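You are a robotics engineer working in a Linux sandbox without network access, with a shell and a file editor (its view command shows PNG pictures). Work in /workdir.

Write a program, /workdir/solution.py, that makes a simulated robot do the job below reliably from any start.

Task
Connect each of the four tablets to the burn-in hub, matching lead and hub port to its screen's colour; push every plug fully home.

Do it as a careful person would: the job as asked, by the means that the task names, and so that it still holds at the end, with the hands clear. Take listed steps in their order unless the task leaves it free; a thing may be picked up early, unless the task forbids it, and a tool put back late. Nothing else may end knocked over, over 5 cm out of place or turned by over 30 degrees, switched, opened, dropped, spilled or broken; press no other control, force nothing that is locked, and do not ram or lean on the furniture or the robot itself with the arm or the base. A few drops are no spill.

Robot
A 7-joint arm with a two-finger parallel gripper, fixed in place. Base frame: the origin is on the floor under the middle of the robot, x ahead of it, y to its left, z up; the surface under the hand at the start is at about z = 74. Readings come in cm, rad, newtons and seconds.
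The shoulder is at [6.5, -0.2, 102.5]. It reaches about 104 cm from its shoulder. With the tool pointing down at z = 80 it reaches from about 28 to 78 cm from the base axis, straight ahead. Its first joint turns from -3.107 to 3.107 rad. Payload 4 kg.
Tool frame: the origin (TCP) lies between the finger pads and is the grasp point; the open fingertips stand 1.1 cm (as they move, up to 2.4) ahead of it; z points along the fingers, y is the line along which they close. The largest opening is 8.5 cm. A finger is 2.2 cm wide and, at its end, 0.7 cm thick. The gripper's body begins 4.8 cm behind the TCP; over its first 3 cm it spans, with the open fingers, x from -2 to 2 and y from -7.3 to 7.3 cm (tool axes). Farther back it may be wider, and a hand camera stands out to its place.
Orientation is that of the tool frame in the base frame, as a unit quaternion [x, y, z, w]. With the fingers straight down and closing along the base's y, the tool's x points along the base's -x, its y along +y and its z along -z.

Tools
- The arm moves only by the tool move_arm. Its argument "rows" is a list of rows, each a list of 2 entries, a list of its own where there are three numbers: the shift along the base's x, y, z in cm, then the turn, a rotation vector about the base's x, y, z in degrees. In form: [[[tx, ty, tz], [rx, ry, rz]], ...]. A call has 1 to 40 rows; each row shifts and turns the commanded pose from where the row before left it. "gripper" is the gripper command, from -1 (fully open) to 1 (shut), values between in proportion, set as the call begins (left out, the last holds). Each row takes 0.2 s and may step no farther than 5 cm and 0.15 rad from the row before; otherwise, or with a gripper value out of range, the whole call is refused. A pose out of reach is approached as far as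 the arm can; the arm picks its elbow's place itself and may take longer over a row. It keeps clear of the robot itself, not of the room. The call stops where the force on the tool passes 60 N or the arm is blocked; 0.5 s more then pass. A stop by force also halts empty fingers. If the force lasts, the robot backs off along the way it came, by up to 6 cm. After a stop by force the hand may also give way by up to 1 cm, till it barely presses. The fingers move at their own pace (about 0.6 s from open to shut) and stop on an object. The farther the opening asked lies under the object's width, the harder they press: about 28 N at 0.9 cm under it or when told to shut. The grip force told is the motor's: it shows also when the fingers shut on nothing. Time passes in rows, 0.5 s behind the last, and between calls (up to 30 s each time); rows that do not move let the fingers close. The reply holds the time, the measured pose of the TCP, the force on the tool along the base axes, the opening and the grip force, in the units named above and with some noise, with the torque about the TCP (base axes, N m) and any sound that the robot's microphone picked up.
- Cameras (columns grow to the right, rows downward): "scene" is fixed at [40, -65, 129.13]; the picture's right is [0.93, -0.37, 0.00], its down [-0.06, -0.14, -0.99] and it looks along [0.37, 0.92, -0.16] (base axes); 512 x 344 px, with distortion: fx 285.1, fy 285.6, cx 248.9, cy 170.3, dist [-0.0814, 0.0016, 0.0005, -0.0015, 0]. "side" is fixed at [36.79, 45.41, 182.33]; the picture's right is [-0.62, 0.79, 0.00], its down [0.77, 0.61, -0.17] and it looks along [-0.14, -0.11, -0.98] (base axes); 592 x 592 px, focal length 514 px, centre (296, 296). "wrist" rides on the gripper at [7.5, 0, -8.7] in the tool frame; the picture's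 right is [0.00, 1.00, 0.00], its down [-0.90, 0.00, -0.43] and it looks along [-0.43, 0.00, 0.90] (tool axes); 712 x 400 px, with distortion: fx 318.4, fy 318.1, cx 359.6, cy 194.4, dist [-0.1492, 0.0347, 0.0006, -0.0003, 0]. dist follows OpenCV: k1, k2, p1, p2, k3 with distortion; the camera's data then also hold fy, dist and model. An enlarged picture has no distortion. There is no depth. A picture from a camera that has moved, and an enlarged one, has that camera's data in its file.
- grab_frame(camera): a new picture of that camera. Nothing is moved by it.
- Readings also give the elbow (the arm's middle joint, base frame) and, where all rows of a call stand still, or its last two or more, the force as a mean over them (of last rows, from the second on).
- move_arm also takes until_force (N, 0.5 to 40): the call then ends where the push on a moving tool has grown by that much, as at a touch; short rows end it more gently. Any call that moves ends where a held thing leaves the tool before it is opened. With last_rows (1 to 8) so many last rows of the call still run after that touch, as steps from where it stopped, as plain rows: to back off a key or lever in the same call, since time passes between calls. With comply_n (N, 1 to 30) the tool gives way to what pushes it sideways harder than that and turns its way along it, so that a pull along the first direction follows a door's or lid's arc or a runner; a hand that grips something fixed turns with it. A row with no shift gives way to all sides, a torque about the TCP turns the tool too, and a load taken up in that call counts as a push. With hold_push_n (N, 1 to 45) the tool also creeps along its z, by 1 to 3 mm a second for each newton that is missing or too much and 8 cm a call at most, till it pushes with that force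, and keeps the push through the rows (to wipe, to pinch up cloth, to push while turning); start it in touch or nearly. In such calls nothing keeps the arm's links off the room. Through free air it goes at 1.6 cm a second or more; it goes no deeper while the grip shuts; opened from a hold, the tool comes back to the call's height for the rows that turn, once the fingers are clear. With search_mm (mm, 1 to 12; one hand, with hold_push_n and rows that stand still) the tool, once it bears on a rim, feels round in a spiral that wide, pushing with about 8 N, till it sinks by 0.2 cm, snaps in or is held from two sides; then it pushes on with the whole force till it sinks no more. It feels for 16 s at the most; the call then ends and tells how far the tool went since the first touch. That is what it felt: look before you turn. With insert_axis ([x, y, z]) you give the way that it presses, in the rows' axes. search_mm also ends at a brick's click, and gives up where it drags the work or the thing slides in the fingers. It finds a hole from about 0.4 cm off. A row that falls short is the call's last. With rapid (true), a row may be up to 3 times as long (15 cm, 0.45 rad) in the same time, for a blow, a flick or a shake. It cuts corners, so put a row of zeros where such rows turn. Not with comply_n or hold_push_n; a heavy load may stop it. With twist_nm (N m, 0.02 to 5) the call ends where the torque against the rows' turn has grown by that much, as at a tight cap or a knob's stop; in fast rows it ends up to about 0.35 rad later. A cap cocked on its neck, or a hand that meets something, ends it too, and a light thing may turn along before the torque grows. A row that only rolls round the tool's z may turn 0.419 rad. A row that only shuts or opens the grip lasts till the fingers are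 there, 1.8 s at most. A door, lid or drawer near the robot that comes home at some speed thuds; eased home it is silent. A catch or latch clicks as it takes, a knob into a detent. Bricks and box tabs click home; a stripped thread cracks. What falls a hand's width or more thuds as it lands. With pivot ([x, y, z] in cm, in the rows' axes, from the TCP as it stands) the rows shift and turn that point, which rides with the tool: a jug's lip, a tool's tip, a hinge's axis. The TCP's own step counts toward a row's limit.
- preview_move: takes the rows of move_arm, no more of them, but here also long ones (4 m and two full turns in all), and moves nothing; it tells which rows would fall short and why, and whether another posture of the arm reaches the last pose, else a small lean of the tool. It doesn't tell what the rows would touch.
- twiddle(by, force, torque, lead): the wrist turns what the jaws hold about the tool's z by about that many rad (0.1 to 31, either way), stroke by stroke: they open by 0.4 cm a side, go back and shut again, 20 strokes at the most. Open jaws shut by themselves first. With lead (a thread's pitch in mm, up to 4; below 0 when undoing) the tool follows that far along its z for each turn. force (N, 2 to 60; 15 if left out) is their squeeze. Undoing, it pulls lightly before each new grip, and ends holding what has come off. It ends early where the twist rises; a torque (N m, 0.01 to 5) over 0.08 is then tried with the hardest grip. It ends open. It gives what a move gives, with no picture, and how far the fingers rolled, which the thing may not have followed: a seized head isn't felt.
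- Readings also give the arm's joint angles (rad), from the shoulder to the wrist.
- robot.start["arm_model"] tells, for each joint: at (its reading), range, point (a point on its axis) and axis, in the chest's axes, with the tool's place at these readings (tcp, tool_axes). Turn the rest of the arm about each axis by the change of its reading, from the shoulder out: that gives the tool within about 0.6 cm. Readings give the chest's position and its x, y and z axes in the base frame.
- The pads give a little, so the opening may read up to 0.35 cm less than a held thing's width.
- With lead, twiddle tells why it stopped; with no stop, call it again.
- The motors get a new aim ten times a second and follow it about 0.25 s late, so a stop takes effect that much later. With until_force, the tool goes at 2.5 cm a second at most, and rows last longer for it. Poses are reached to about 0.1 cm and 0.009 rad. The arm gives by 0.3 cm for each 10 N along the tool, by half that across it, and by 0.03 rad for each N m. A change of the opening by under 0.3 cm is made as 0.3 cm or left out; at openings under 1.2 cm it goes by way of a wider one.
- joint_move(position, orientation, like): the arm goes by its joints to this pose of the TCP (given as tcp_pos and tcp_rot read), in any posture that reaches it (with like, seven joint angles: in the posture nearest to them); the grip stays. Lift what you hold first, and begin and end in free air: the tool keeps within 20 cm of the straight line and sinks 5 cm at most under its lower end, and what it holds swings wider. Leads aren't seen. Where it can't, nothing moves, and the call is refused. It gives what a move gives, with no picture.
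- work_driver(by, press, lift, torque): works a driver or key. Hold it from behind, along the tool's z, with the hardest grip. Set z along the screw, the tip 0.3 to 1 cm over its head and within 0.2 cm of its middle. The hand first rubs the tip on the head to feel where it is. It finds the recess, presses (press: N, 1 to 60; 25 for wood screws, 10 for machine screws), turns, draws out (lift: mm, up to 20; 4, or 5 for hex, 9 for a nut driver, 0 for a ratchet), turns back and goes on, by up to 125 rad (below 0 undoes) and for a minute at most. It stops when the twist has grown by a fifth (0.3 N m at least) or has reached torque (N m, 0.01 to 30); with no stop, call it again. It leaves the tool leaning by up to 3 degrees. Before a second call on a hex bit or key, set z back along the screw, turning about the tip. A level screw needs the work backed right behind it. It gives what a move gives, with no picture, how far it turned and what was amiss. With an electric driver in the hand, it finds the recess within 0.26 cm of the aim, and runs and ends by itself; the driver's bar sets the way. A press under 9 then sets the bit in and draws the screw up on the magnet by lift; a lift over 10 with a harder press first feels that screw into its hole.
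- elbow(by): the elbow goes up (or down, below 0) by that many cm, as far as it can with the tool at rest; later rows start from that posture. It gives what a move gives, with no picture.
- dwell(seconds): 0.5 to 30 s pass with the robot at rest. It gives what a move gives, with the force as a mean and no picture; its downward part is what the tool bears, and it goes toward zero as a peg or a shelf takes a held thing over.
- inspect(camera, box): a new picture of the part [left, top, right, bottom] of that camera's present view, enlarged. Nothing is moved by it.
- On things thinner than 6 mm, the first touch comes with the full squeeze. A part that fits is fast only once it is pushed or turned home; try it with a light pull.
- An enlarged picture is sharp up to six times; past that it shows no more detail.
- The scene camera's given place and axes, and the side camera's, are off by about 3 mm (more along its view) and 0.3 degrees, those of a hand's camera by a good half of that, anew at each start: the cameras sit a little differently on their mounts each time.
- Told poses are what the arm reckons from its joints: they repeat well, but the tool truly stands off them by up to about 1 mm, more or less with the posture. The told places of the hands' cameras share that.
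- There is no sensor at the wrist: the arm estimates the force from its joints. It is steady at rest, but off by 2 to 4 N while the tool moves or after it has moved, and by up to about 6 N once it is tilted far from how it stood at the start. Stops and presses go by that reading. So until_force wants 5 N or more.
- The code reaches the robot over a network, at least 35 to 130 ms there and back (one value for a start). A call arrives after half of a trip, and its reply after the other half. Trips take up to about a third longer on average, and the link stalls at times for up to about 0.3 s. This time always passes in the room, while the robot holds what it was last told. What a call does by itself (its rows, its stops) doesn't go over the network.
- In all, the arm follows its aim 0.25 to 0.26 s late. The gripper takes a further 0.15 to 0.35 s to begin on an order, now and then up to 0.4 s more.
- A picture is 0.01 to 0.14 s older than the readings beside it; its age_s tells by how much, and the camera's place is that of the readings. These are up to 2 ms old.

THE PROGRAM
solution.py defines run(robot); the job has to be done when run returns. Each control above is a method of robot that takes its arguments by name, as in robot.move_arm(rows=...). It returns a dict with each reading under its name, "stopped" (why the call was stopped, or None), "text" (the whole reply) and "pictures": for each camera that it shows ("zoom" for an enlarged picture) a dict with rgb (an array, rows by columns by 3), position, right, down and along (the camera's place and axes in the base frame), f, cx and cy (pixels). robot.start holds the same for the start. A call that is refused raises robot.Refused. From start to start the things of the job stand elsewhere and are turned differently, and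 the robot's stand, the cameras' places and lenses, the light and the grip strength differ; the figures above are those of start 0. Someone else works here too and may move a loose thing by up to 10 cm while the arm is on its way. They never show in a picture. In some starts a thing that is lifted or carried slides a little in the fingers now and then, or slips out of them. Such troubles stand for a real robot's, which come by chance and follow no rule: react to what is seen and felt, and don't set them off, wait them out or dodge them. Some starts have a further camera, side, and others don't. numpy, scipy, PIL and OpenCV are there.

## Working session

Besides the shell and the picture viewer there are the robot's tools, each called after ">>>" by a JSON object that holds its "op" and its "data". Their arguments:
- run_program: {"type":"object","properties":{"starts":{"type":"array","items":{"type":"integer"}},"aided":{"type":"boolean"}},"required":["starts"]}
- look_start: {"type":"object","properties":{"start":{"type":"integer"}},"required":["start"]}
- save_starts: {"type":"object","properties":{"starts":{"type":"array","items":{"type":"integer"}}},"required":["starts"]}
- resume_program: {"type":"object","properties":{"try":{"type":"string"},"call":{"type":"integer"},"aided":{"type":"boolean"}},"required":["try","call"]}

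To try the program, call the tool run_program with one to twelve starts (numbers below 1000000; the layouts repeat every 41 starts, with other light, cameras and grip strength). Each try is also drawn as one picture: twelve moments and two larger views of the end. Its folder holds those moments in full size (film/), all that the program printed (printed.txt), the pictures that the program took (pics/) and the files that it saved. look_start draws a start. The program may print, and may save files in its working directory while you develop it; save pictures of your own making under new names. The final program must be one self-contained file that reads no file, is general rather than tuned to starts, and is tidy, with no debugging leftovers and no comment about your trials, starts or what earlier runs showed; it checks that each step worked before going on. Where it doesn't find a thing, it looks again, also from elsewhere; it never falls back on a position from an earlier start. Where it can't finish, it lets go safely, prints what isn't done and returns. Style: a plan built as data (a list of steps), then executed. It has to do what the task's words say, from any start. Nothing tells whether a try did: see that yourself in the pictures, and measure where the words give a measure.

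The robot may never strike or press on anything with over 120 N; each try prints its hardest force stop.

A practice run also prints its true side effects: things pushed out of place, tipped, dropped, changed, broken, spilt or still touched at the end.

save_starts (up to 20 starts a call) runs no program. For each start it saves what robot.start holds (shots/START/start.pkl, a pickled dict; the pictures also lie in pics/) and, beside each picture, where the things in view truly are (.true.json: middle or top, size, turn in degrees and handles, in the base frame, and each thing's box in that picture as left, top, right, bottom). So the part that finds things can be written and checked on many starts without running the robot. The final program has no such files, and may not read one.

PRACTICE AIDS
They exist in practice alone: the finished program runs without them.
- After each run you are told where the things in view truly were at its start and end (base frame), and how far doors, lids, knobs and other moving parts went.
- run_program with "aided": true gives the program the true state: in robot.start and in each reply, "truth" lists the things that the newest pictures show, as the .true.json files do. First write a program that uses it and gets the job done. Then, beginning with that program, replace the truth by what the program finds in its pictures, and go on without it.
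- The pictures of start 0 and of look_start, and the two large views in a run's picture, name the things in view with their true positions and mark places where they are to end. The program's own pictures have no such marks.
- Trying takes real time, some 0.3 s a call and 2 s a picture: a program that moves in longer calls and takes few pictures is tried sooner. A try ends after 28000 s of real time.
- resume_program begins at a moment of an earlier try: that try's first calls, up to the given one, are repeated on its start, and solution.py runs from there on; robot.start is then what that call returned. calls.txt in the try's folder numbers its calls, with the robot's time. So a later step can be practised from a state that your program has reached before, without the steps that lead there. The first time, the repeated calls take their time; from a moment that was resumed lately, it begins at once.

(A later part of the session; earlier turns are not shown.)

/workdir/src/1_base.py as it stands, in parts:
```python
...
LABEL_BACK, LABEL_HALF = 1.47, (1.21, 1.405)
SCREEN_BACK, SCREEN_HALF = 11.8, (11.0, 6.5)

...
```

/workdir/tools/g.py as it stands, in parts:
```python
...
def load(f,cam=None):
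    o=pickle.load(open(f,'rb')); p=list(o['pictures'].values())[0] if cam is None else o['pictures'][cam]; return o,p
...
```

```bash
cd /workdir && cat src/6_job.py; cat tools/tail.py tools/make.sh tools/dev.py
```

```text
# ---------------------------------------------------------------- the job

class Job:
    """The steps of the job, and what is known so far."""

    def __init__(self, robot):
        self.hand = Hand(robot)
        self.rack = None
        self.chart = None           # the table as last seen from high above
        self.seated = set()         # (colour, kind) of the plugs that are in their ports
        self.crowded = Counter()    # how often each plug was found with no room round it
        self.held = None            # the plug in the fingers, in tool axes

    # ---- steps

    def locate(self):
        """Find the rack, tell its ports by colour and learn where the camera and the table are."""
        hand = self.hand
        self.rack = rack = find_rack(hand)
        log('rough', rack.origin, np.degrees(rack.heading), {k[0]: round(float(v), 2) for k, v in rack.sockets.items()})  #DEV
        read_hub(hand, rack)
        calibrate_camera(hand, rack)
        self.survey()
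        grips = (Grip.at(spot, rack.table, bearing(spot), 0) for spot in free_spots(self.chart, rack, rack.origin))
        grip = next((grip for grip in grips if grip.reached), None)
        if grip is None:
            raise Trouble("there is no free place on the table")
        hand.move(grip.raised(1.2), gap=2)
        error = self.feel_table(2.2) - rack.table
        hand.shift(10 * UP)
        log('touch', error)  #DEV
        if abs(error) > 0.8:
            raise Trouble("the table was not where the pictures put it")
        hand.mount[2] -= error
        rack.origin = rack.origin + error * UP

    def connect(self, colour, kind):
        """Take a plug from the table, laying it clear first if need be, and push it home."""
        for _ in range(5):
            plug, around = self.find_plug(colour, kind)
            grip = choose_grip(plug, self.rack)
            covered = around.covered(plug)
            opening = None if covered else around.opening(plug, grip)
            log('plug', plug.middle, 'out', round(self.rack.out(plug.middle), 1), 'left', round(self.rack.aside(plug.middle), 1), 'head', round(np.degrees(wrap(plug.heading - self.rack.heading))), 'edge', plug.on_edge, 'pitch', angles_of(grip.axes)[1].round(2), 'direct', grip.direct, 'covered', covered, opening and round(opening, 1))  #DEV
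            if opening is None:
                self.crowded[colour, kind] += 1
                if not covered and self.crowded[colour, kind] % 2:
                    grip = body_grip(plug, self.rack.table + HIGH)
                    opening = around.opening(plug, grip, cords=False)
                    log('HIGH', opening)  #DEV
            if opening is None:
                self.draw_clear(plug)
                continue
            self.pick(plug, grip, opening)
            if grip.direct:
                self.insert()
                return self.check(colour, kind)
            self.lay_down()
        raise Trouble("the plug could not be laid clear for a grip")

    def check(self, colour, kind):
        """See that a plug is fully home."""
        hand, rack = self.hand, self.rack
        self.travel(reaching(rack.port(colour, kind) - 6 * rack.inward + 7.5 * UP, rack.heading, least=0.1))
        port, heading = measure_port(hand.look(), rack, colour, kind)
        guess = Plug(colour, kind, port, plug_axes(heading))
        plug = refine_plug(hand.look_at(guess.middle, 4), guess, 0, [0.4, 0.1, 0.1, 0.03, 0.01, 0.01],
                           [0.8, 0.3, 0.15, 0.1, 0.08])
        log('CHECK', colour, kind.name, (plug.place - port) @ guess.axes, np.degrees(plug.heading - heading).round(2), round(plug.quality, 2))  #DEV
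        if plug.quality < 0.4:
            self.seated.discard((colour, kind))
            raise Trouble("the plug is not in its port")

    def withdraw(self):
        self.survey()

    # ---- looking

    def seated_plugs(self):
        return [Plug(*key, self.rack.port(*key), plug_axes(self.rack.heading)) for key in self.seated]

    def anchor(self, plug):
        """The port that the other end of that plug's lead is in, or None."""
        other = plug.colour, WIDE if plug.kind is SMALL else SMALL
        return self.rack.port(*other) if other in self.seated else None

    def survey(self, out=13, left=0, pitch=0.2):
        """Chart the table in front of the rack from high above."""
        hand, rack = self.hand, self.rack
        pose = hand.eye_pose(rack.point(out, left, 46), attitude(rack.heading, pitch))
        hand.move(pose, gap=FULL_GAP)
        if max(abs(hand.joints[2]), abs(hand.joints[4])) > 0.35:
            hand.reset_posture(*pose)
        views = [hand.look_at(rack.point(out + ahead - 45 * (pitch - 0.2), left + aside, 0), 2.3)
                 for aside in (-34, 0, 34) for ahead in (-8, 10)]
        self.chart = Chart(views, rack.point(22, 0, 0.3), rack.heading, 64, 24, 0.12)
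        keep('chart', self.chart)  #DEV

    def glimpse_plugs(self, colour):
        """The loose plugs of that colour, as they show from where the table was charted."""
        kinds = [kind for kind in KINDS if (colour, kind) not in self.seated]
        plugs = [match_plug(self.hand.look_at(seed, 6), self.rack, colour, kinds, seed, 1.2)
                 for seed in plug_seeds(self.chart, self.rack, colour, self.seated_plugs())[:4]]
        return sorted(filter(None, plugs), key=lambda plug: -plug.quality)

    def surroundings(self, view, point):
        chart = Chart([view], np.append(point[:2], self.rack.table + 0.25), 0, 6, 6, 0.05)
        return Surroundings(chart, self.rack, self.seated_plugs())

    def find_plug(self, colour, kind):
        """Find a loose plug and hover over it. Returns it and its surroundings."""
        hand, rack = self.hand, self.rack
        kinds = [other for other in KINDS if (colour, other) not in self.seated]
        for viewpoint in [(13, 0, 0.2), (15, 0, -0.1), (11, 22, 0.1), (11, -22, 0.1)]:
            self.survey(*viewpoint)
            for glimpse in sorted(self.glimpse_plugs(colour), key=lambda plug: plug.kind is not kind):
                self.travel(choose_grip(glimpse, rack).hover(), gap=kind.width + 1.2)
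                view = hand.look_at(glimpse.middle, 2.4)
                keep('hover', view)  #DEV
                plug = match_plug(view, rack, colour, kinds, glimpse.middle, 1.5)
                if plug and plug.kind is kind:
                    return plug, self.surroundings(view, plug.middle)
        raise Trouble("the plug was not found")

    def look_in_hand(self):
        """Measure anew how the plug sits in the fingers."""
        hand = self.hand
        guess = self.held.in_room(hand)
        view = hand.look_at(guess.point(-0.6), 4.5)
        plug = refine_plug(view, guess, 0, [0.3, 0.1, 0.2, 0.02, 0.1, 0.02],
                           [0.7, 0.35, 0.2, 0.1, 0.07, 0.05, 0.05], hand)
        log('  held', plug.colour, plug.kind.name, (plug.place - guess.place) @ plug_axes(guess.heading), 'tip', (plug.point(plug.kind.nose) - guess.point(plug.kind.nose)) @ plug_axes(guess.heading), np.degrees(Rotation.from_matrix(guess.axes.T @ plug.axes).as_rotvec()), round(plug.quality, 2))  #DEV
        keep('held', (view, guess, plug, hand.tcp, hand.axes, hand.gap))  #DEV
        if plug.quality < 0.45:
            raise Trouble("the plug does not sit well in the fingers")
        self.held = plug.in_tool(hand)

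    # ---- handling

    def travel(self, pose, **options):
        """Go to a pose by a way that passes over the rack and the leads."""
        hand, safe = self.hand, self.rack.table + HUB_HEIGHT + 2 + FINGERTIP
        way = [(np.append(tcp[:2], max(tcp[2], safe)), axes) for tcp, axes in ((hand.tcp, hand.axes), pose)]
        hand.move(*way, pose, rest=2, **options)

    def feel_table(self, most):
        """Lower the fingers gently onto the table; returns the height of their lowest edge."""
        hand = self.hand
        if not hand.shift(-most * UP, step=0.08, until_force=6)["stopped"]:
            raise Trouble("the table was not felt")
        return hand.tcp[2] + FINGERTIP * hand.axes[2, 2] - PAD_HALF * abs(hand.axes[2, 0])

    def pick(self, plug, grip, opening):
        """Close on the plug and lift it."""
        hand, kind = self.hand, plug.kind
        hand.move(grip.raised(2), gap=opening, rest=2)
        hand.move(grip.raised(), step=0.3, until_force=12)
        hand.wait(4, gap=0)
        width, height = (kind.height, kind.width) if plug.on_edge else (kind.width, kind.height)
        log('  grip gap', hand.gap, hand.tcp - grip.tcp, hand.force)  #DEV
        if abs(hand.gap - width) > 0.2:
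            hand.wait(3, gap=opening)
            raise Trouble("the fingers did not close on the plug alone")
        heading = angles_of(hand.axes)[0]
        heading += np.pi * (abs(wrap(plug.heading - heading)) > np.pi / 2)
        middle = plug.middle - hand.axes[:, 1] * ((plug.middle - hand.tcp) @ hand.axes[:, 1])
        middle[2] = self.rack.table + (height - 0.06) / 2
        self.held = replace(plug, place=middle + kind.length / 2 * level(heading),
                            axes=plug_axes(heading, 0, np.pi / 2 * plug.on_edge)).in_tool(hand)
        hand.move((hand.tcp + CARRY * UP, hand.axes), step=1.5)

    def lay_down(self):
        """Lay the held plug on a free place, pointing at the rack as nearly as the arm can."""
        hand, rack = self.hand, self.rack
        plug, anchor = self.held.in_room(hand), self.anchor(self.held)
        heading, pitch, _ = angles_of(hand.axes)
        tips = hand.tcp[2] + FINGERTIP * hand.axes[2, 2] - PAD_HALF * abs(hand.axes[2, 0])
        lowest = min(corners[:, 2].min() for corners in plug.parts())
        height = rack.table + max(tips - lowest + 0.1, LOW)
        grips = (Grip.at(spot, height, heading + rack.heading - plug.heading + turn, pitch)
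                 for turn in (0, 0.8, -0.8, 1.6, -1.6) for spot in free_spots(self.chart, rack, hand.tcp)[:150]
                 if anchor is None or np.linalg.norm(spot - anchor) < LEAD_REACH)
        grip = next((grip for grip in grips if grip.reached), None)
        if grip is None:
            raise Trouble("there is no free place for the plug")
        log('LAY', rack.out(grip.tcp).round(1), rack.aside(grip.tcp).round(1), height - rack.table)  #DEV
        hand.move((np.append(hand.tcp[:2], max(hand.tcp[2], grip.tcp[2] + CARRY)), hand.axes),
                  grip.raised(CARRY), grip.raised(1.5), step=2.5)
        hand.shift(-1.5 * UP, step=0.3, until_force=8)
        self.release()

    def release(self):
        """Open the fingers a little and raise them."""
        self.hand.wait(3, gap=self.hand.gap + 1.1)
        self.held = None
        self.hand.shift(5 * UP, step=1.5)

    def draw_clear(self, plug):
        """Pinch a plug's cord and draw the plug out from among the other leads."""
        hand, rack = self.hand, self.rack
        grip = Surroundings(self.chart, rack, self.seated_plugs()).pinch(plug, plug.point(-plug.kind.length - 2))
        if grip is not None:
            spot = grip.tcp + FINGERTIP * grip.axes[:, 2]
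            self.travel(grip.hover(), gap=PINCH_OPENING)
            view = hand.look_at(spot, 2.4)
            keep('pinch', view)  #DEV
            grip = self.surroundings(view, spot).pinch(plug, spot)
        if grip is None:
            raise Trouble("there is no clear stretch of its cord to pinch")
        goal = choose_pull(self.chart, rack, plug, grip, self.anchor(plug))
        log('DRAW from', (grip.tcp - plug.middle) @ plug_axes(plug.heading), 'by', (goal.tcp - grip.tcp) @ plug_axes(plug.heading))  #DEV
        hand.move(grip.raised(2), grip.raised(0.7), step=1.5)
        felt = self.feel_table(1.2)
        if felt > rack.table + 0.25:
            raise Trouble("the fingers came down on something")
        hand.shift(0.08 * UP)
        hand.wait(5, gap=0)
        log('  pinch gap', hand.gap, felt - rack.table)  #DEV
        keep('pinched', hand.look())  #DEV
        if hand.gap > 0.08:
            hand.move(grip.raised(1.2), goal.raised(1.0), goal.raised(), step=0.8)
            keep('drawn', hand.look())  #DEV
        self.release()

    def holding_pose(self, tip, heading):
        """The pose that has the held plug level, with that heading and its tip at that point."""
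        along = self.held.axes[:, 0]
        axes = attitude(heading, np.arctan2(along[2], along[0]))
        return tip - axes @ self.held.point(self.held.kind.nose), axes

    def insert(self):
        """Carry the held plug to its port, push it home and let go."""
        hand, rack = self.hand, self.rack
        colour, kind = self.held.colour, self.held.kind
        port, heading = rack.port(colour, kind), rack.heading
        hand.move(self.holding_pose(port - 5 * rack.inward + 2 * UP, heading), step=2.5)
        for aside, up in [(0, 0), (0, 0), (0, -0.15), (0, 0.15), (0.12, 0), (-0.12, 0)]:
            hand.move(self.holding_pose(port - 1.7 * rack.inward + 1.5 * UP, heading), step=1.5, rest=2)
            self.look_in_hand()
            port, heading = measure_port(hand.look(), rack, colour, kind)
            inward = level(heading)
            aim = port + aside * rack.left + up * UP
            hand.move(self.holding_pose(aim - 0.9 * inward + UP, heading),
                      self.holding_pose(aim - 0.75 * inward, heading), step=0.7)
            if self.push(aim, inward):
                self.seated.add((colour, kind))
                return self.release()
            hand.shift(-1.5 * inward, step=0.5)
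        raise Trouble("the plug would not go in")

    def push(self, port, inward):
        """Push the plug in step by step, steering till it has entered, and then ease off.
        Returns whether it went home."""
        hand, kind = self.hand, self.held.kind

        def progress():
            offset = self.held.in_room(hand).point(kind.nose) - port
            return offset @ inward, offset - (offset @ inward) * inward

        (depth, miss), resting, home = progress(), hand.force, False
        asked = depth
        while asked < 3.5:
            reply = hand.shift(0.2 * inward - (0.5 * miss if depth < 0 else 0))
            asked += 0.2
            (depth, miss), push = progress(), (resting - hand.force) @ inward
            log('  push', round(asked, 2), round(depth, 3), (hand.force - resting) @ plug_axes(heading_of(inward)), (miss @ plug_axes(heading_of(inward)))[1:], 'SNAP' * ('snap' in reply['text']))  #DEV
            on_rim = depth < 0.12 and asked - depth > 0.45
            if home or on_rim or reply["stopped"] or push > 45 or np.linalg.norm(miss) > 0.4:
                break
            home = "snap" in reply["text"]
        hand.shift((depth - asked + 0.05) * inward, step=0.3)
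        return home or (abs(depth - kind.nose) < 0.15 and np.linalg.norm(miss) < 0.25)

    def let_go(self):
        """Lay down whatever is in the fingers and raise the hand."""
        hand = self.hand
        if self.held is not None and hand.gap > 0.3:
            self.lay_down()
        self.release()


# ---------------------------------------------------------------- the plan

@dataclass(frozen=True)
class Step:
    """One step of the plan: a method of Job, and the colour and kind of the plug it is for."""
    action: str
    plug: tuple = ()

    def __str__(self):
        return f"{self.action} the {self.plug[1].name} {self.plug[0]} plug" if self.plug else self.action


def build_plan(job):
    """The plugs nearest the hub go first, before cords come to hang over them; but a wide plug
    goes ahead of its small one where that would drag it along."""
    rack, rank = job.rack, {}
    job.survey()
    for colour in COLOURS:
        seen = {plug.kind: plug.middle for plug in reversed(job.glimpse_plugs(colour))}
        for kind in KINDS:
            rank[colour, kind] = np.linalg.norm(seen[kind] - rack.origin) if kind in seen else np.inf
        if WIDE in seen and np.linalg.norm(seen[WIDE] - rack.port(colour, SMALL)) > LEAD_REACH:
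            rank[colour, WIDE] = min(rank[colour, WIDE], rank[colour, SMALL] - 0.01)
    plugs = sorted(rank, key=rank.get)
    log('plan', [(c, k.name, round(float(rank[c, k]))) for c, k in plugs])  #DEV
    return [*(Step("connect", plug) for plug in plugs), Step("withdraw")]


def run(robot):
    job = Job(robot)
    job.locate()
    queue, tries = build_plan(job), Counter()
    while queue:
        step = queue.pop(0)
        tries[step] += 1
        log('==', step, tries[step])  #DEV
        try:
            getattr(job, step.action)(*step.plug)
        except Trouble as trouble:
            log('TROUBLE', trouble)  #DEV
            print(step, trouble)
            job.let_go()
            if tries[step] < 3:
                queue.insert(len(queue) - 1, step)
    print(len(job.seated), "seated")

import pickle as _pickle, traceback as _tb
np.set_printoptions(precision=3, suppress=True, linewidth=220)
_file = open('log.txt', 'w'); _state = dict(t=0.0, n=0)
def log(*a): print(f"[{_state['n']:3d} {_state['t']:5.0f}]", *a, file=_file, flush=True)
def keep(name, thing):
    f = f"{name}_{_state['n']:03d}"
    if isinstance(thing, Chart):
        im = (np.where(thing.seen[..., None], 200, 120) * np.ones(3)).astype(np.uint8)
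        for c, col in zip(COLOURS, [(0, 0, 255), (0, 160, 0), (255, 0, 0), (0, 220, 220)]): im[thing.masks[c]] = col
        cv2.imwrite(f + '.png', im[::-1, ::-1])
    elif isinstance(thing, View): cv2.imwrite(f + '.png', thing.rgb[:, :, ::-1])
    else:
        def plain(x):
            if isinstance(x, View): return dict(x.__dict__)
            if isinstance(x, Plug): return dict(x.__dict__, kind=x.kind.name)
            return x
        _pickle.dump([plain(x) for x in thing], open(f + '.pkl', 'wb'))
class _Spy:
    def __init__(s, r): s.r = r; s.start = r.start; s.Refused = r.Refused
    def __getattr__(s, name):
        def call(**k):
            _state['n'] += 1
            reply = getattr(s.r, name)(**k); _state['t'] = reply.get('t', _state['t'])
            if reply.get('stopped'): log('    stopped:', reply['stopped'])
            if 'heard' in reply.get('text', ''): log('    heard', reply['text'].split('heard')[1][:60].split('\n')[0])
            return reply
        return call
_run = run
def run(robot):
    try: _run(_Spy(robot))
    except Exception:
        log(_tb.format_exc()); raise
#!/bin/bash
# make.sh dev [extra tail] | final
cd /workdir
if [ "$1" = final ]; then cat src/*.py | grep -v '#DEV$' > solution.py; else cat src/*.py tools/tail.py $2 > solution.py; fi
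python -m py_compile solution.py && wc -l solution.py
import glob,json,pickle,cv2,numpy as np,os
def build(*parts):
    src=''.join(open(f).read() for f in (parts or sorted(glob.glob('/workdir/src/*.py'))))
    import types,sys
    m=types.ModuleType('sol'); sys.modules['sol']=m; exec(compile(src,'sol','exec'),m.__dict__); return m
def pic(f):
    p=json.load(open(f[:-4]+'.json')); p={k:(np.array(v) if isinstance(v,list) else v) for k,v in p.items()}
    p['rgb']=cv2.imread(f)[:,:,::-1].copy(); return p
np.set_printoptions(precision=3,suppress=True,linewidth=200)
```

```bash
cd /workdir && sed -i 's/SCREEN_BACK, SCREEN_HALF = 11.8, (11.0, 6.5)/SCREEN_BACK, SCREEN_HALF = 11.8, (10.52, 6.5)/' src/1_base.py && ls runs && for s in 1 3 6 8; do echo "=== $s"; grep -nE "HIGH|DRAW|LAY|pinch|TROUBLE|grip gap|stopped|heard|^\[.*\] plug|==" runs/011_start$s/log.txt | cut -c1-200; done
```

```text
002_start1
005_start0
006_start0
007_start0
008_start13
008_start16
008_start21
008_start29
008_start3
008_start32
008_start35
008_start38
008_start4
008_start40
008_start6
008_start8
009_start13
009_start21
009_start35
009_start8
010_start0
010_start13
011_start1
011_start13
011_start16
011_start2
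011_start3
011_start4
011_start6
011_start8
=== 1
8:[ 25    40]     stopped: stopped in row 19: the force on the tool changed by as much as was asked; the commanded pose now lies on the row's line, as far along as the tool got
19:[ 41    44] == connect the wide red plug 1
23:[ 52    60] plug [54.721 30.168 74.629] out 11.5 left -10.4 head -6 edge False pitch -0.0 direct True covered False 2.8
24:[ 55    66]   grip gap 1.6 [-0.011  0.059  0.063] [-1.1  0.   0.3]
36:[ 71    82]     heard : snap
41:[ 78    89] == connect the small red plug 1
44:[ 88    97] plug [44.749 42.43  74.527] out 9.9 left 5.4 head -18 edge False pitch 0.1 direct True covered False None
45:[ 88    97] HIGH 2.4415481455833072
46:[ 91   104]     stopped: stopped in row 4: the held thing left the tool; the commanded pose is now the measured one
47:[ 91   104]   grip gap 0.0 [ 0.121 -0.01   0.253] [-1.  -0.4  1.1]
48:[ 92   105] TROUBLE the fingers did not close on the plug alone
49:[ 94   108] == connect the wide yellow plug 1
53:[105   118] plug [46.253 36.085 74.525] out 13.3 left -0.2 head 3 edge False pitch -0.0 direct True covered False None
54:[105   118] HIGH 2.7943409825623364
55:[108   124]   grip gap 1.6 [-0.003 -0.015  0.033] [-0.9 -0.4  1.8]
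56:[109   125] LAY 13.4 -6.4 0.5668590574711772
60:[124   141] plug [50.76  31.899 74.523] out 13.1 left -6.3 head -14 edge False pitch -0.0 direct True covered False 2.8
61:[127   148]   grip gap 1.6 [0.006 0.01  0.003] [-1.4 -1.4  0.5]
74:[144   163]     heard : snap
79:[151   170] == connect the wide green plug 1
83:[162   180] plug [41.017 48.038 74.636] out 8.6 left 12.0 head -8 edge False pitch -0.0 direct True covered False 2.8
84:[165   187]   grip gap 1.6 [-0.01  -0.031 -0.037] [-1.1  0.8  0. ]
96:[181   202]     heard : snap
101:[188   209] == connect the small yellow plug 1
104:[198   217] plug [57.845 25.708 74.422] out 12.4 left -15.7 head 7 edge False pitch 0.2 direct True covered False 2.4
105:[201   223]   grip gap 1.25 [ 0.009 -0.023  0.012] [-0.2  0.3 -0.2]
114:[214   237]     heard : snap
119:[221   244] == connect the wide blue plug 1
123:[232   254] plug [64.065 19.022 74.607] out 12.7 left -24.9 head 11 edge False pitch -0.0 direct True covered True None
124:[234   257] DRAW from [-3.034  0.001  1.881] by [-6.     0.002  0.25 ]
125:[236   263]     stopped: stopped in row 14: the force on the tool changed by as much as was asked; the commanded pose now lies on the row's line, as far along as the tool got
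126:[238   266]   pinch gap 0.29 0.0068278457262067604
130:[254   282] plug [60.762 14.114 74.594] out 18.5 left -26.0 head 10 edge False pitch -0.0 direct True covered False 2.8
131:[257   288]   grip gap 1.6 [-0.024 -0.03   0.053] [-0.8  0.3  1.2]
143:[273   305]     heard : snap
148:[280   313] == connect the small green plug 1
151:[290   322] plug [32.048 60.404 74.582] out 6.2 left 27.1 head 22 edge False pitch -0.0 direct True covered False 2.4
152:[293   327]   grip gap 1.25 [-0.071  0.076 -0.007] [-0.4 -1.7 -0.2]
168:[317   350]     heard : snap
173:[324   356] == connect the small blue plug 1
176:[334   366] plug [74.623 12.158 74.368] out 10.1 left -37.2 head -63 edge False pitch -0.0 direct True covered False 2.4
177:[337   372]   grip gap 1.25 [ 0.     0.071 -0.067] [-0.3 -0.4  0.3]
185:[349   384]     heard : snap
190:[356   391] == connect the small red plug 2
193:[366   400] plug [44.003 43.599 74.502] out 9.6 left 6.7 head -7 edge False pitch 0.1 direct True covered False 2.5
194:[369   406]   grip gap 1.25 [-0.005 -0.057  0.025] [-0.3 -0.5  0.4]
238:[438   469] TROUBLE the plug would not go in
239:[438   469] LAY 8.0 33.0 0.17441294099978677
240:[444   478] == connect the small red plug 3
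243:[454   488] plug [27.583 64.067 74.519] out 6.7 left 32.8 head 28 edge False pitch 0.1 direct True covered False 2.5
244:[457   495]   grip gap 1.28 [0.022 0.001 0.025] [-0.7  0.3  0.2]
292:[530   560] TROUBLE the plug would not go in
293:[530   560] LAY 10.8 37.8 0.15000000000000568
294:[536   570] == withdraw 1
=== 3
9:[ 27    39]     stopped: stopped in row 18: the force on the tool changed by as much as was asked; the commanded pose now lies on the row's line, as far along as the tool got
20:[ 43    42] == connect the wide yellow plug 1
24:[ 54    58] plug [43.069 42.124 74.315] out 6.2 left -3.7 head -12 edge False pitch -0.0 direct True covered False 2.8
25:[ 57    64]   grip gap 1.6 [0.04  0.016 0.012] [0.8 0.7 0.6]
38:[ 74    79]     heard : snap
43:[ 81    85] == connect the wide blue plug 1
47:[ 92    94] plug [49.    37.135 74.449] out 5.5 left -11.4 head -32 edge False pitch -0.0 direct True covered False 2.8
48:[ 95   101]   grip gap 1.6 [-0.027  0.004  0.002] [ 0.  -0.3  2.5]
60:[111   116]     heard : snap
65:[118   122] == connect the wide red plug 1
69:[129   132] plug [29.999 41.448 74.582] out 15.9 left 5.1 head -33 edge False pitch -0.0 direct True covered False 2.8
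70:[132   138]   grip gap 1.6 [0.024 0.018 0.052] [-0.6  0.7  1.5]
82:[148   153]     heard : snap
87:[155   159] == connect the small red plug 1
90:[165   168] plug [26.827 56.714 74.375] out 7.4 left 18.1 head -33 edge False pitch 0.1 direct True covered False 2.5
91:[168   174]   grip gap 1.25 [ 0.026  0.013 -0.006] [0.2 0.3 2.4]
115:[204   207]     heard : snap
120:[211   214] == connect the small yellow plug 1
123:[221   224] plug [51.401 28.648 74.203] out 9.8 left -19.1 head -3 edge False pitch -0.0 direct True covered False 2.4
124:[224   229]   grip gap 1.25 [-0.013 -0.024  0.042] [-0.3  0.5  1.5]
149:[261   262]     heard : snap
154:[268   269] == connect the small blue plug 1
159:[301   290] plug [60.483 18.8   74.336] out 10.3 left -32.5 head -45 edge False pitch -0.0 direct True covered False None
160:[301   290] HIGH 2.444251937213987
161:[304   296]     stopped: stopped in row 3: the held thing left the tool; the commanded pose is now the measured one
162:[304   296]   grip gap 0.0 [0.037 0.06  0.262] [1.4 0.8 1.3]
163:[305   298] TROUBLE the fingers did not close on the plug alone
164:[307   300] == connect the wide green plug 1
168:[318   310] plug [14.834 53.606 74.551] out 18.1 left 24.4 head -25 edge False pitch -0.0 direct True covered True None
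169:[320   313] DRAW from [-3.431  0.012  1.897] by [-4.     0.014  0.25 ]
170:[322   319]     stopped: stopped in row 13: the force on the tool changed by as much as was asked; the commanded pose now lies on the row's line, as far along as the tool got
171:[324   322]   pinch gap 0.29 0.035483813686724375
175:[340   337] plug [11.142 52.159 74.626] out 21.7 left 26.0 head -25 edge False pitch -0.0 direct True covered False 2.8
176:[343   344]   grip gap 1.6 [0.019 0.048 0.012] [ 0.1 -0.1  1.2]
188:[359   360]     heard : snap
193:[366   367] == connect the small green plug 1
196:[378   379] plug [11.067 66.655 74.551] out 11.5 left 36.3 head 61 edge False pitch -0.0 direct True covered False 2.4
197:[381   385]   grip gap 1.25 [0.06  0.024 0.062] [ 0.5 -0.3  1.6]
214:[406   408]     heard : snap
219:[413   414] == connect the small blue plug 2
222:[423   424] plug [60.541 18.874 74.315] out 10.3 left -32.5 head -45 edge False pitch -0.0 direct True covered False None
223:[425   428] DRAW from [-16.953   1.163   2.133] by [-4.764 15.274  0.25 ]
224:[427   434]     stopped: stopped in row 15: the force on the tool changed by as much as was asked; the commanded pose now lies on the row's line, as far along as the tool got
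225:[429   437]   pinch gap 0.19 0.04003602225868974
228:[444   457] plug [48.222 20.475 74.412] out 17.8 left -22.7 head -100 edge False pitch -0.0 direct True covered False None
229:[444   457] HIGH 2.448599186594545
230:[447   463]   grip gap 1.25 [-0.092  0.065 -0.048] [ 0.4 -0.2  0.8]
231:[448   464] LAY 23.9 -22.7 0.49411360582163866
234:[462   482] plug [45.105 16.266 74.362] out 23.0 left -23.4 head -31 edge False pitch -0.0 direct True covered False 2.4
235:[465   488]   grip gap 1.25 [-0.063  0.016  0.002] [-0.9  0.1  1.4]
244:[478   501]     heard : snap
249:[485   507] == withdraw 1
=== 6
7:[ 23    36]     stopped: stopped in row 14: the force on the tool changed by as much as was asked; the commanded pose now lies on the row's line, as far along as the tool got
18:[ 39    40] == connect the wide yellow plug 1
22:[ 50    56] plug [37.372 41.999 74.413] out 5.3 left -4.7 head -16 edge False pitch -0.0 direct True covered False 2.8
23:[ 53    62]   grip gap 1.6 [0.008 0.022 0.052] [ 0.4  1.5 -1.1]
36:[ 70    78]     heard : snap
41:[ 77    85] == connect the wide red plug 1
45:[ 88    95] plug [27.944 44.133 74.587] out 10.5 left 3.5 head -21 edge False pitch -0.0 direct True covered False 2.8
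46:[ 91   102]   grip gap 1.6 [-0.06   0.013  0.022] [-1.5 -0.9 -1.1]
59:[108   118]     heard : snap
64:[115   125] == connect the wide green plug 1
68:[128   138] plug [21.227 48.694 74.618] out 12.0 left 11.5 head -18 edge False pitch -0.0 direct True covered False 2.8
69:[131   144]   grip gap 1.6 [ 0.059 -0.013  0.022] [-0.3 -1.  -0.2]
82:[148   161]     heard : snap
87:[155   168] == connect the small red plug 1
90:[165   177] plug [21.945 58.661 74.445] out 4.5 left 18.0 head -26 edge False pitch 0.1 direct True covered False 2.5
91:[168   183]   grip gap 1.25 [-0.091  0.067  0.024] [-0.2  1.7 -1.3]
116:[205   219]     heard : snap
121:[212   226] == connect the wide blue plug 1
125:[223   236] plug [39.756 28.739 74.533] out 13.0 left -15.7 head -7 edge False pitch -0.0 direct True covered False 2.8
126:[226   243]   grip gap 1.6 [ 0.009 -0.02   0.072] [ 0.3 -1.2 -0.2]
224:[342   352] TROUBLE the marks over the blue port could not be measured
225:[342   352] LAY 7.7 11.9 0.15000000000000568
226:[348   362] == connect the small yellow plug 1
230:[359   371] plug [44.087 25.718 74.426] out 12.1 left -20.9 head -31 edge False pitch -0.0 direct True covered False 2.4
231:[362   377]   grip gap 1.25 [ 0.035 -0.017  0.032] [1.6 0.7 0.5]
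256:[399   412]     heard : snap
261:[406   419] == connect the small green plug 1
265:[417   429] plug [13.621 61.917 74.575] out 8.1 left 26.2 head 15 edge False pitch -0.0 direct True covered False 2.4
266:[420   435]   grip gap 1.25 [0.014 0.079 0.062] [ 0.5  0.2 -0.1]
313:[492   501] TROUBLE the plug would not go in
314:[492   501] LAY 8.0 17.6 0.15000000000000568
315:[498   511] == connect the small blue plug 1
320:[510   521] plug [49.748 18.381 74.353] out 13.3 left -30.1 head -66 edge False pitch -0.0 direct True covered False None
321:[510   521] HIGH 2.4425147215660585
322:[513   527]   grip gap 0.0 [-0.008 -0.071  0.062] [-0.7 -0.1 -1.3]
323:[514   529] TROUBLE the fingers did not close on the plug alone
324:[516   532] == connect the wide blue plug 2
329:[528   542] plug [24.288 52.232 74.563] out 7.4 left 11.8 head 23 edge False pitch -0.0 direct True covered False 2.8
330:[531   548]   grip gap 1.6 [ 0.019  0.015 -0.028] [-1.7  1.   0.2]
333:[536   553] TROUBLE the marks over the blue port could not be measured
334:[536   553] LAY 7.6 -11.2 0.15150566880373617
335:[542   564] == connect the small green plug 2
339:[553   573] plug [20.104 56.51  74.526] out 7.3 left 17.8 head -2 edge False pitch -0.0 direct True covered False 2.4
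340:[556   579]   grip gap 1.25 [ 0.03  -0.061  0.022] [-0.1  0.6 -1.1]
364:[592   612]     heard : snap
369:[599   619] == connect the small blue plug 2
374:[611   630] plug [49.346 16.432 74.403] out 15.0 left -31.2 head -70 edge False pitch -0.0 direct True covered False None
375:[613   635] DRAW from [-12.407  -3.231   2.076] by [-8.783 12.16   0.25 ]
376:[615   641]     stopped: stopped in row 12: the force on the tool changed by as much as was asked; the commanded pose now lies on the row's line, as far along as the tool got
377:[617   644]   pinch gap 0.27 0.02741984844340095
382:[634   663] plug [43.777 26.728 74.408] out 11.6 left -20.0 head -56 edge False pitch -0.0 direct True covered False 2.4
383:[637   670]   grip gap 1.25 [0.04  0.073 0.072] [ 0.6 -0.3  1.4]
408:[674   704]     heard : snap
413:[681   712] == connect the wide blue plug 3
417:[692   720] plug [40.843 36.124 74.6  ] out 7.0 left -11.3 head -43 edge False pitch -0.0 direct True covered False 2.8
418:[695   727]   grip gap 1.6 [0.056 0.079 0.032] [ 0.8 -1.5  1.1]
421:[700   732] TROUBLE the marks over the blue port could not be measured
422:[700   732] LAY 7.6 11.9 0.2221525016556143
423:[706   743] == withdraw 1
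=== 8
8:[ 27    41]     stopped: stopped in row 16: the force on the tool changed by as much as was asked; the commanded pose now lies on the row's line, as far along as the tool got
19:[ 43    44] == connect the wide red plug 1
23:[ 54    59] plug [48.717 15.06  74.59 ] out 7.7 left 2.0 head 35 edge False pitch -0.0 direct True covered False 2.8
24:[ 57    65]   grip gap 1.6 [ 0.028 -0.064 -0.016] [0.1 1.2 1.3]
37:[ 74    80]     heard : snap
42:[ 81    87] == connect the wide yellow plug 1
46:[ 92    96] plug [45.048 21.206 74.559] out 11.4 left 8.2 head -26 edge False pitch -0.0 direct True covered False 2.8
47:[ 95   102]   grip gap 1.6 [-0.029  0.017 -0.006] [-1.1  0.3  2.2]
60:[112   117]     heard : snap
65:[119   123] == connect the small yellow plug 1
68:[129   131] plug [38.169  6.687 74.25 ] out 18.2 left -6.4 head -7 edge False pitch -0.0 direct True covered False 2.4
69:[132   137]   grip gap 1.25 [0.062 0.001 0.014] [0.5 0.  1.9]
86:[157   161]     heard : snap
91:[164   167] == connect the small red plug 1
94:[176   179] plug [39.714 27.919 74.471] out 16.8 left 14.9 head 71 edge False pitch -0.0 direct True covered False 2.4
95:[179   185]   grip gap 1.25 [-0.006 -0.058 -0.026] [-0.7  0.3  1.2]
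142:[251   247] TROUBLE the plug would not go in
143:[251   247] LAY 7.7 33.0 0.20199590603957063
144:[257   256] == connect the wide blue plug 1
148:[268   265] plug [42.732 -0.643 74.564] out 13.6 left -13.7 head 13 edge False pitch -0.0 direct True covered False None
149:[268   265] HIGH 2.786239241447338
150:[271   271]   grip gap 1.6 [-0.022 -0.007  0.004] [-0.5  0.   1.8]
151:[272   273] LAY 7.6 -12.1 0.54411501618236
155:[289   292] plug [48.803  0.971 74.495] out 7.6 left -12.0 head 1 edge False pitch -0.0 direct True covered False 2.8
156:[292   298]   grip gap 1.6 [-0.033  0.001 -0.016] [-0.6  1.4  3.7]
169:[309   313]     heard : snap
174:[316   320] == connect the wide green plug 1
178:[327   329] plug [42.979 36.802 74.555] out 13.6 left 23.8 head 21 edge False pitch -0.0 direct True covered True None
179:[329   332] DRAW from [-3.963  0.002  1.901] by [-7.     0.003  0.25 ]
180:[331   337]     stopped: stopped in row 13: the force on the tool changed by as much as was asked; the commanded pose now lies on the row's line, as far along as the tool got
181:[333   340]   pinch gap 0.27 0.021056782852937772
185:[349   356] plug [36.385 34.382 74.608] out 20.2 left 21.3 head 20 edge False pitch -0.0 direct True covered False None
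186:[351   358] DRAW from [-3.369 -0.053  1.848] by [-4.    -0.063  0.25 ]
187:[353   364]     stopped: stopped in row 14: the force on the tool changed by as much as was asked; the commanded pose now lies on the row's line, as far along as the tool got
188:[355   367]   pinch gap 0.27 0.009666091690959888
192:[371   382] plug [32.688 32.913 74.641] out 23.9 left 19.8 head 19 edge False pitch -0.0 direct True covered False 2.8
193:[374   388]   grip gap 1.6 [-0.094  0.005  0.024] [0. 0. 2.]
206:[391   404]     heard : snap
211:[398   411] == connect the small blue plug 1
214:[408   419] plug [ 43.527 -13.069  74.418] out 12.8 left -26.1 head -33 edge False pitch -0.0 direct True covered False None
215:[408   419] HIGH 2.439556551887047
216:[411   425]   grip gap 0.0 [0.033 0.029 0.254] [-0.3 -0.7  5.3]
217:[412   427] TROUBLE the fingers did not close on the plug alone
218:[414   430] == connect the small green plug 1
221:[424   439] plug [37.655 49.105 74.459] out 19.0 left 36.0 head 76 edge False pitch -0.0 direct True covered False 2.4
222:[427   445]   grip gap 1.25 [-0.04  -0.024  0.054] [ 0.9 -0.7  2. ]
247:[464   478]     heard : snap
252:[471   485] == connect the small red plug 2
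255:[481   494] plug [47.702 41.88  74.517] out 8.9 left 28.9 head 22 edge False pitch -0.0 direct True covered False 2.4
256:[484   499]   grip gap 1.25 [-0.029  0.     0.074] [-0.4  1.5  0.9]
303:[556   560] TROUBLE the plug would not go in
304:[556   560] LAY 7.8 34.9 0.15000000000000568
305:[562   569] == connect the small blue plug 2
308:[572   578] plug [ 43.674 -12.832  74.337] out 12.6 left -25.9 head -34 edge False pitch -0.0 direct True covered False None
309:[574   580] DRAW from [-2.898 -0.007  2.118] by [-6.    -0.014  0.25 ]
310:[576   586]     stopped: stopped in row 13: the force on the tool changed by as much as was asked; the commanded pose now lies on the row's line, as far along as the tool got
311:[578   589]   pinch gap 0.27 0.02435437049352629
314:[593   604] plug [38.728 -9.598 74.421] out 17.6 left -22.7 head -35 edge False pitch -0.0 direct True covered False 2.4
315:[596   609]   grip gap 1.25 [ 0.015 -0.042  0.124] [0.9 0.1 2.4]
324:[609   622]     heard : snap
329:[616   628] == connect the small red plug 3
332:[626   637] plug [49.827 46.972 74.475] out 6.8 left 34.0 head 35 edge False pitch -0.0 direct True covered False 2.5
333:[629   643]   grip gap 1.25 [ 0.009  0.055 -0.026] [-0.3  0.7  3.4]
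380:[701   704] TROUBLE the plug would not go in
381:[701   704] LAY 11.6 37.8 0.15000000000000568
382:[707   713] == withdraw 1
```

```bash
cd /workdir && sed -n 121,226p runs/011_start6/log.txt | cut -c1-200; ls runs/011_start6 | head -100 | tr '\n' ' '; ls runs/011_start6/pics | wc -l
```

```text
[212   226] == connect the wide blue plug 1
[220   230]   match blue [('wide', False, 5.0, 1.0), ('wide', True, 4.28, 1.0), ('small', False, 3.92, 0.58), ('small', True, 3.28, 0.61)]
[221   230]   match blue [('small', False, 3.91, 1.0), ('small', True, 3.91, 1.0)]
[223   236]   match blue [('wide', False, 4.44, 1.0), ('wide', True, 3.07, 0.43), ('small', False, 3.49, 0.48), ('small', True, 2.43, 0.01)]
[223   236] plug [39.756 28.739 74.533] out 13.0 left -15.7 head -7 edge False pitch -0.0 direct True covered False 2.8
[226   243]   grip gap 1.6 [ 0.009 -0.02   0.072] [ 0.3 -1.2 -0.2]
[230   248]   held blue wide [0.01  0.085 0.227] tip [-0.003  0.085  0.074] [0.023 9.698 0.05 ] 1.0
[231   248]   port blue wide [0.019 0.066 0.05 ] -0.05 0.89 0.022
[233   251]   push -0.63 -0.615 [-0.141 -0.    -0.2  ] [0.001 0.022] 
[234   252]   push -0.43 -0.417 [-0.636 -0.213 -0.5  ] [ 0.044 -0.008] 
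[235   253]   push -0.23 -0.233 [-0.354  0.353 -0.2  ] [-0.027 -0.008] 
[236   254]   push -0.03 0.0 [0.282 0.707 0.2  ] [ 0.009 -0.048] 
[237   255]   push 0.17 0.146 [-0.425  0.424  0.4  ] [-0.053 -0.083] 
[238   256]   push 0.37 0.26 [-2.475 -0.214 -0.1  ] [-0.023 -0.093] 
[239   256]   push 0.57 0.258 [-5.586  0.066  2.2  ] [-0.014 -0.096] 
[240   257]   push 0.77 0.281 [-9.333 -0.856  3.4  ] [-0.019 -0.085] 
[241   258]   push 0.97 0.282 [-13.151  -1.567   5.1  ] [-0.009 -0.086] 
[242   259]   push 1.17 0.292 [-16.404  -1.004   6.5  ] [-0.011 -0.083] 
[243   260]   push 1.37 0.287 [-19.444  -1.501   7.8  ] [-0.016 -0.093] 
[244   260]   push 1.57 0.291 [-23.121  -1.08    9.   ] [-0.008 -0.068] 
[245   261]   push 1.77 0.297 [-26.656  -1.79   10.   ] [-0.008 -0.07 ] 
[246   262]   push 1.97 0.327 [-27.364  -1.791  10.   ] [-0.007 -0.14 ] 
[247   263]   push 2.17 0.363 [-28.637  -0.661   9.5  ] [ 0.025 -0.21 ] 
[248   264]   push 2.37 0.365 [-28.92   -0.237  10.3  ] [ 0.02 -0.24] 
[249   265]   push 2.57 0.374 [-28.779  -0.095  10.3  ] [ 0.018 -0.257] 
[250   265]   push 2.77 0.39 [-29.77    1.035  10.5  ] [ 0.02  -0.287] 
[251   266]   push 2.97 0.396 [-29.558   1.106  10.8  ] [ 0.019 -0.299] 
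[252   267]   push 3.17 0.398 [-29.7     1.248  10.7  ] [ 0.016 -0.328] 
[253   268]   push 3.37 0.409 [-30.125   2.52   10.8  ] [ 0.01  -0.353] 
[254   269]   push 3.57 0.415 [-29.983   2.237  10.8  ] [ 0.009 -0.375] 
[258   275]   held blue wide [-0.165  0.003  0.169] tip [-0.167  0.004  0.234] [ 0.244 -4.123  0.044] 1.0
[259   275]   port blue wide [-0.13  -0.004  0.041] 0.5 0.99 0.019
[261   277]   push -0.49 -0.533 [-0.279  0.427  0.1  ] [-0.083 -0.026] 
[262   278]   push -0.29 -0.348 [-0.135  0.708 -0.4  ] [0.071 0.094] 
[263   279]   push -0.09 -0.129 [-0.277  0.71  -0.3  ] [ 0.001 -0.046] 
[264   280]   push 0.11 0.059 [ 0.773 -0.502 -5.8  ] [-0.021 -0.09 ] 
[265   281]   push 0.31 0.2 [-1.413  0.154 -2.9  ] [ 0.014 -0.114] 
[266   282]   push 0.51 0.295 [-3.104  0.876 -3.3  ] [-0.013 -0.098] 
[267   282]   push 0.71 0.348 [-7.565  0.137 -2.   ] [-0.002 -0.085] 
[268   283]   push 0.91 0.426 [-9.123 -0.132 -1.2  ] [ 0.049 -0.096] 
[269   284]   push 1.11 0.452 [-11.595   0.243   0.   ] [ 0.069 -0.091] 
[270   285]   push 1.31 0.457 [-15.199   0.487   1.7  ] [ 0.065 -0.094] 
[271   286]   push 1.51 0.46 [-18.741  -0.189   3.3  ] [ 0.07  -0.091] 
[272   287]   push 1.71 0.428 [-23.416  -1.137   6.4  ] [ 0.09  -0.088] 
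[273   288]   push 1.91 0.43 [-25.391  -0.554   7.   ] [ 0.088 -0.084] 
[274   288]   push 2.11 0.439 [-28.436  -1.023   8.2  ] [ 0.103 -0.094] 
[275   289]   push 2.31 0.444 [-28.86   -1.019   8.3  ] [ 0.099 -0.087] 
[276   290]   push 2.51 0.441 [-29.628   0.049   8.6  ] [ 0.092 -0.092] 
[277   291]   push 2.71 0.448 [-29.417  -0.024   8.5  ] [ 0.086 -0.102] 
[278   292]   push 2.91 0.445 [-29.627   0.19    8.6  ] [ 0.094 -0.108] 
[279   292]   push 3.11 0.448 [-29.617   1.321   8.9  ] [ 0.099 -0.113] 
[280   293]   push 3.31 0.453 [-29.617   1.321   8.9  ] [ 0.095 -0.116] 
[281   294]   push 3.51 0.448 [-30.173   2.458  10.5  ] [ 0.093 -0.111] 
[285   300]   held blue wide [ 0.048 -0.017  0.02 ] tip [ 0.048 -0.02   0.042] [-0.065 -1.413 -0.207] 1.0
[286   300]   port blue wide [0.005 0.047 0.055] 0.06 0.93 0.02
[288   303]   push -0.53 -0.482 [ 0.142  0.141 -0.1  ] [-0.094 -0.027] 
[289   304]   push -0.33 -0.313 [-0.706  0.566 -0.5  ] [-0.037 -0.027] 
[290   304]   push -0.13 -0.069 [-1.626  0.497  0.   ] [-0.011 -0.013] 
[291   305]   push 0.07 0.13 [-1.413  0.991  1.7  ] [0.035 0.02 ] 
[292   306]   push 0.27 0.242 [-2.404  0.427  2.4  ] [0.046 0.037] 
[293   307]   push 0.47 0.31 [-4.736  1.207  2.7  ] [0.037 0.063] 
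[294   308]   push 0.67 0.308 [-9.121  0.505  4.8  ] [0.041 0.059] 
[295   309]   push 0.87 0.33 [-11.526  -0.2     6.9  ] [0.048 0.06 ] 
[296   309]   push 1.07 0.331 [-14.637   0.228   7.9  ] [0.048 0.061] 
[297   310]   push 1.27 0.338 [-18.456  -0.616   9.6  ] [0.047 0.059] 
[298   311]   push 1.47 0.33 [-21.78  -1.39  10.7 ] [0.039 0.056] 
[299   312]   push 1.67 0.337 [-25.316  -1.104  11.6  ] [0.048 0.047] 
[300   313]   push 1.87 0.344 [-28.852  -1.807  13.   ] [0.047 0.046] 
[301   314]   push 2.07 0.346 [-29.064  -1.736  13.4  ] [0.049 0.038] 
[302   314]   push 2.27 0.353 [-29.346  -0.604  13.2  ] [0.039 0.037] 
[303   315]   push 2.47 0.359 [-29.416  -0.251  13.3  ] [0.039 0.036] 
[304   316]   push 2.67 0.369 [-29.487  -0.18   13.4  ] [0.032 0.03 ] 
[305   317]   push 2.87 0.374 [-29.98    1.164  13.8  ] [0.028 0.027] 
[306   318]   push 3.07 0.379 [-29.838   1.305  14.5  ] [0.024 0.004] 
[307   319]   push 3.27 0.389 [-29.98    1.447  14.6  ] [ 0.032 -0.011] 
[308   319]   push 3.47 0.394 [-30.191   2.366  14.6  ] [ 0.028 -0.014] 
[309   320]   push 3.67 0.394 [-30.262   2.296  14.6  ] [ 0.044 -0.014] 
[313   326]   held blue wide [-0.042  0.007  0.021] tip [-0.043  0.013  0.055] [ 0.132 -2.148  0.361] 1.0
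[314   326]   port blue wide [0.022 0.079 0.049] -0.01 0.9 0.021
[316   329]   push -0.56 -0.545 [-0.141  0.424 -0.2  ] [-0.018 -0.007] 
[317   330]   push -0.36 -0.411 [-0.212  0.212 -0.9  ] [ 0.003 -0.017] 
[318   330]   push -0.16 -0.114 [-0.     0.849 -0.5  ] [-0.082  0.003] 
[319   331]   push 0.04 0.063 [-0.212  0.919 -0.1  ] [0.053 0.013] 
[320   332]   push 0.24 0.124 [-2.263  0.848 -0.4  ] [-0.01  -0.012] 
[321   333]   push 0.44 0.303 [-2.97   0.565 -1.9  ] [ 0.036 -0.248] 
[322   334]   push 0.64 0.316 [-4.667 -0.142 -3.1  ] [ 0.034 -0.241] 
[323   334]   push 0.84 0.337 [-8.203  0.565 -2.   ] [ 0.034 -0.242] 
[324   335]   push 1.04 0.341 [-13.152  -0.567   1.2  ] [ 0.042 -0.236] 
[325   336]   push 1.24 0.337 [-16.617  -0.214   2.7  ] [ 0.04  -0.242] 
[326   337]   push 1.44 0.331 [-19.587  -0.921   3.9  ] [ 0.035 -0.23 ] 
[327   338]   push 1.64 0.338 [-22.839  -1.77    4.8  ] [ 0.035 -0.231] 
[328   339]   push 1.84 0.335 [-25.173  -1.276   5.9  ] [ 0.036 -0.235] 
[329   339]   push 2.04 0.338 [-28.284  -1.983   6.9  ] [ 0.037 -0.24 ] 
[330   340]   push 2.24 0.343 [-28.284  -2.125   6.9  ] [ 0.033 -0.233] 
[331   341]   push 2.44 0.346 [-28.496  -0.781   6.8  ] [ 0.04  -0.238] 
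[332   342]   push 2.64 0.355 [-28.708  -0.993   6.4  ] [ 0.016 -0.225] 
[333   343]   push 2.84 0.361 [-28.991   0.138   8.   ] [ 0.016 -0.225] 
[334   344]   push 3.04 0.364 [-29.204   0.209   8.1  ] [ 0.016 -0.23 ] 
[335   344]   push 3.24 0.367 [-29.84   -0.145   7.9  ] [ 0.014 -0.224] 
[336   345]   push 3.44 0.366 [-29.769   1.057   8.2  ] [ 0.016 -0.233] 
[337   346]   push 3.64 0.342 [-29.84    0.845   7.8  ] [ 0.044 -0.228] 
[341   352]   held blue wide [-0.229  0.     0.056] tip [-0.229 -0.004  0.062] [-0.027 -0.357 -0.274] 1.0
[342   352]   port blue wide [0. 0. 0.] 0.0 0.0 0.9
[342   352] TROUBLE the marks over the blue port could not be measured
[342   352] LAY 7.7 11.9 0.15000000000000568
[348   362] == connect the small yellow plug 1
calls.txt chart_021.png chart_031.png chart_046.png chart_084.png chart_124.png chart_162.png chart_219.png chart_355.png chart_413.png chart_505.png chart_523.png chart_549.png chart_606.png chart_629.png chart_688.png chart_713.png drawn_620.png film film.png held_057.pkl held_095.pkl held_135.pkl held_172.pkl held_184.pkl held_196.pkl held_230.pkl held_258.pkl held_285.pkl held_313.pkl held_341.pkl held_366.pkl held_377.pkl held_390.pkl held_424.pkl held_436.pkl held_448.pkl held_460.pkl held_471.pkl held_482.pkl held_535.pkl held_560.pkl held_572.pkl held_583.pkl held_641.pkl held_653.pkl held_665.pkl held_699.pkl hover_050.png hover_088.png hover_128.png hover_165.png hover_223.png hover_359.png hover_417.png hover_510.png hover_528.png hover_553.png hover_611.png hover_634.png hover_692.png log.txt pics pinch_613.png pinched_618.png printed.txt solution.py 456
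```

```bash
cd /workdir && cat > tmp/h.py <<'E'
import pickle,cv2,sys,numpy as np
ims=[]
for f in sys.argv[2:]:
    d=pickle.load(open(f,'rb')); im=d[0]['rgb'][:,:,::-1].copy()
    cv2.putText(im,f[-22:],(5,20),0,0.6,(255,255,255),2); ims.append(im)
while len(ims)%2: ims.append(ims[0]*0)
cv2.imwrite(sys.argv[1],np.vstack([np.hstack(ims[i:i+2]) for i in range(0,len(ims),2)]))
E
python tmp/h.py tmp/a.png runs/011_start6/held_{135,230,258,285,313,341}.pkl; ls runs/011_start6/pics | sed -n 1,20p; ls runs/011_start6/film; sed -n 228,260p runs/011_start6/calls.txt | cut -c1-150
```

```text
000_scene.json
000_scene.png
000_side.json
000_side.png
000_wrist.json
000_wrist.png
005_wrist.json
005_wrist.png
007_wrist.json
007_wrist.png
010_wrist.json
010_wrist.png
012_wrist.json
012_wrist.png
015_wrist.json
015_wrist.png
017_wrist.json
017_wrist.png
020_zoom.json
020_zoom.png
00_0s.png
01_42s.png
02_67s.png
03_103s.png
04_146s.png
05_183s.png
06_251s.png
07_310s.png
08_429s.png
09_590s.png
10_655s.png
11_746s.png
228 246.8 s move_arm
229 248.5 s move_arm
230 248.6 s inspect
231 248.8 s grab_frame
232 250.5 s move_arm
233 251.3 s move_arm
234 252.2 s move_arm
235 253.0 s move_arm
236 253.8 s move_arm
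237 254.6 s move_arm
238 255.5 s move_arm
239 256.3 s move_arm
240 257.1 s move_arm
241 258.0 s move_arm
242 258.8 s move_arm
243 259.6 s move_arm
244 260.4 s move_arm
245 261.3 s move_arm
246 262.1 s move_arm
247 262.9 s move_arm
248 263.8 s move_arm
249 264.6 s move_arm
250 265.4 s move_arm
251 266.3 s move_arm
252 267.3 s move_arm
253 268.1 s move_arm
254 268.9 s move_arm
255 271.8 s move_arm
256 273.2 s move_arm
257 274.6 s move_arm
258 274.7 s inspect
259 274.9 s grab_frame
260 276.6 s move_arm
```

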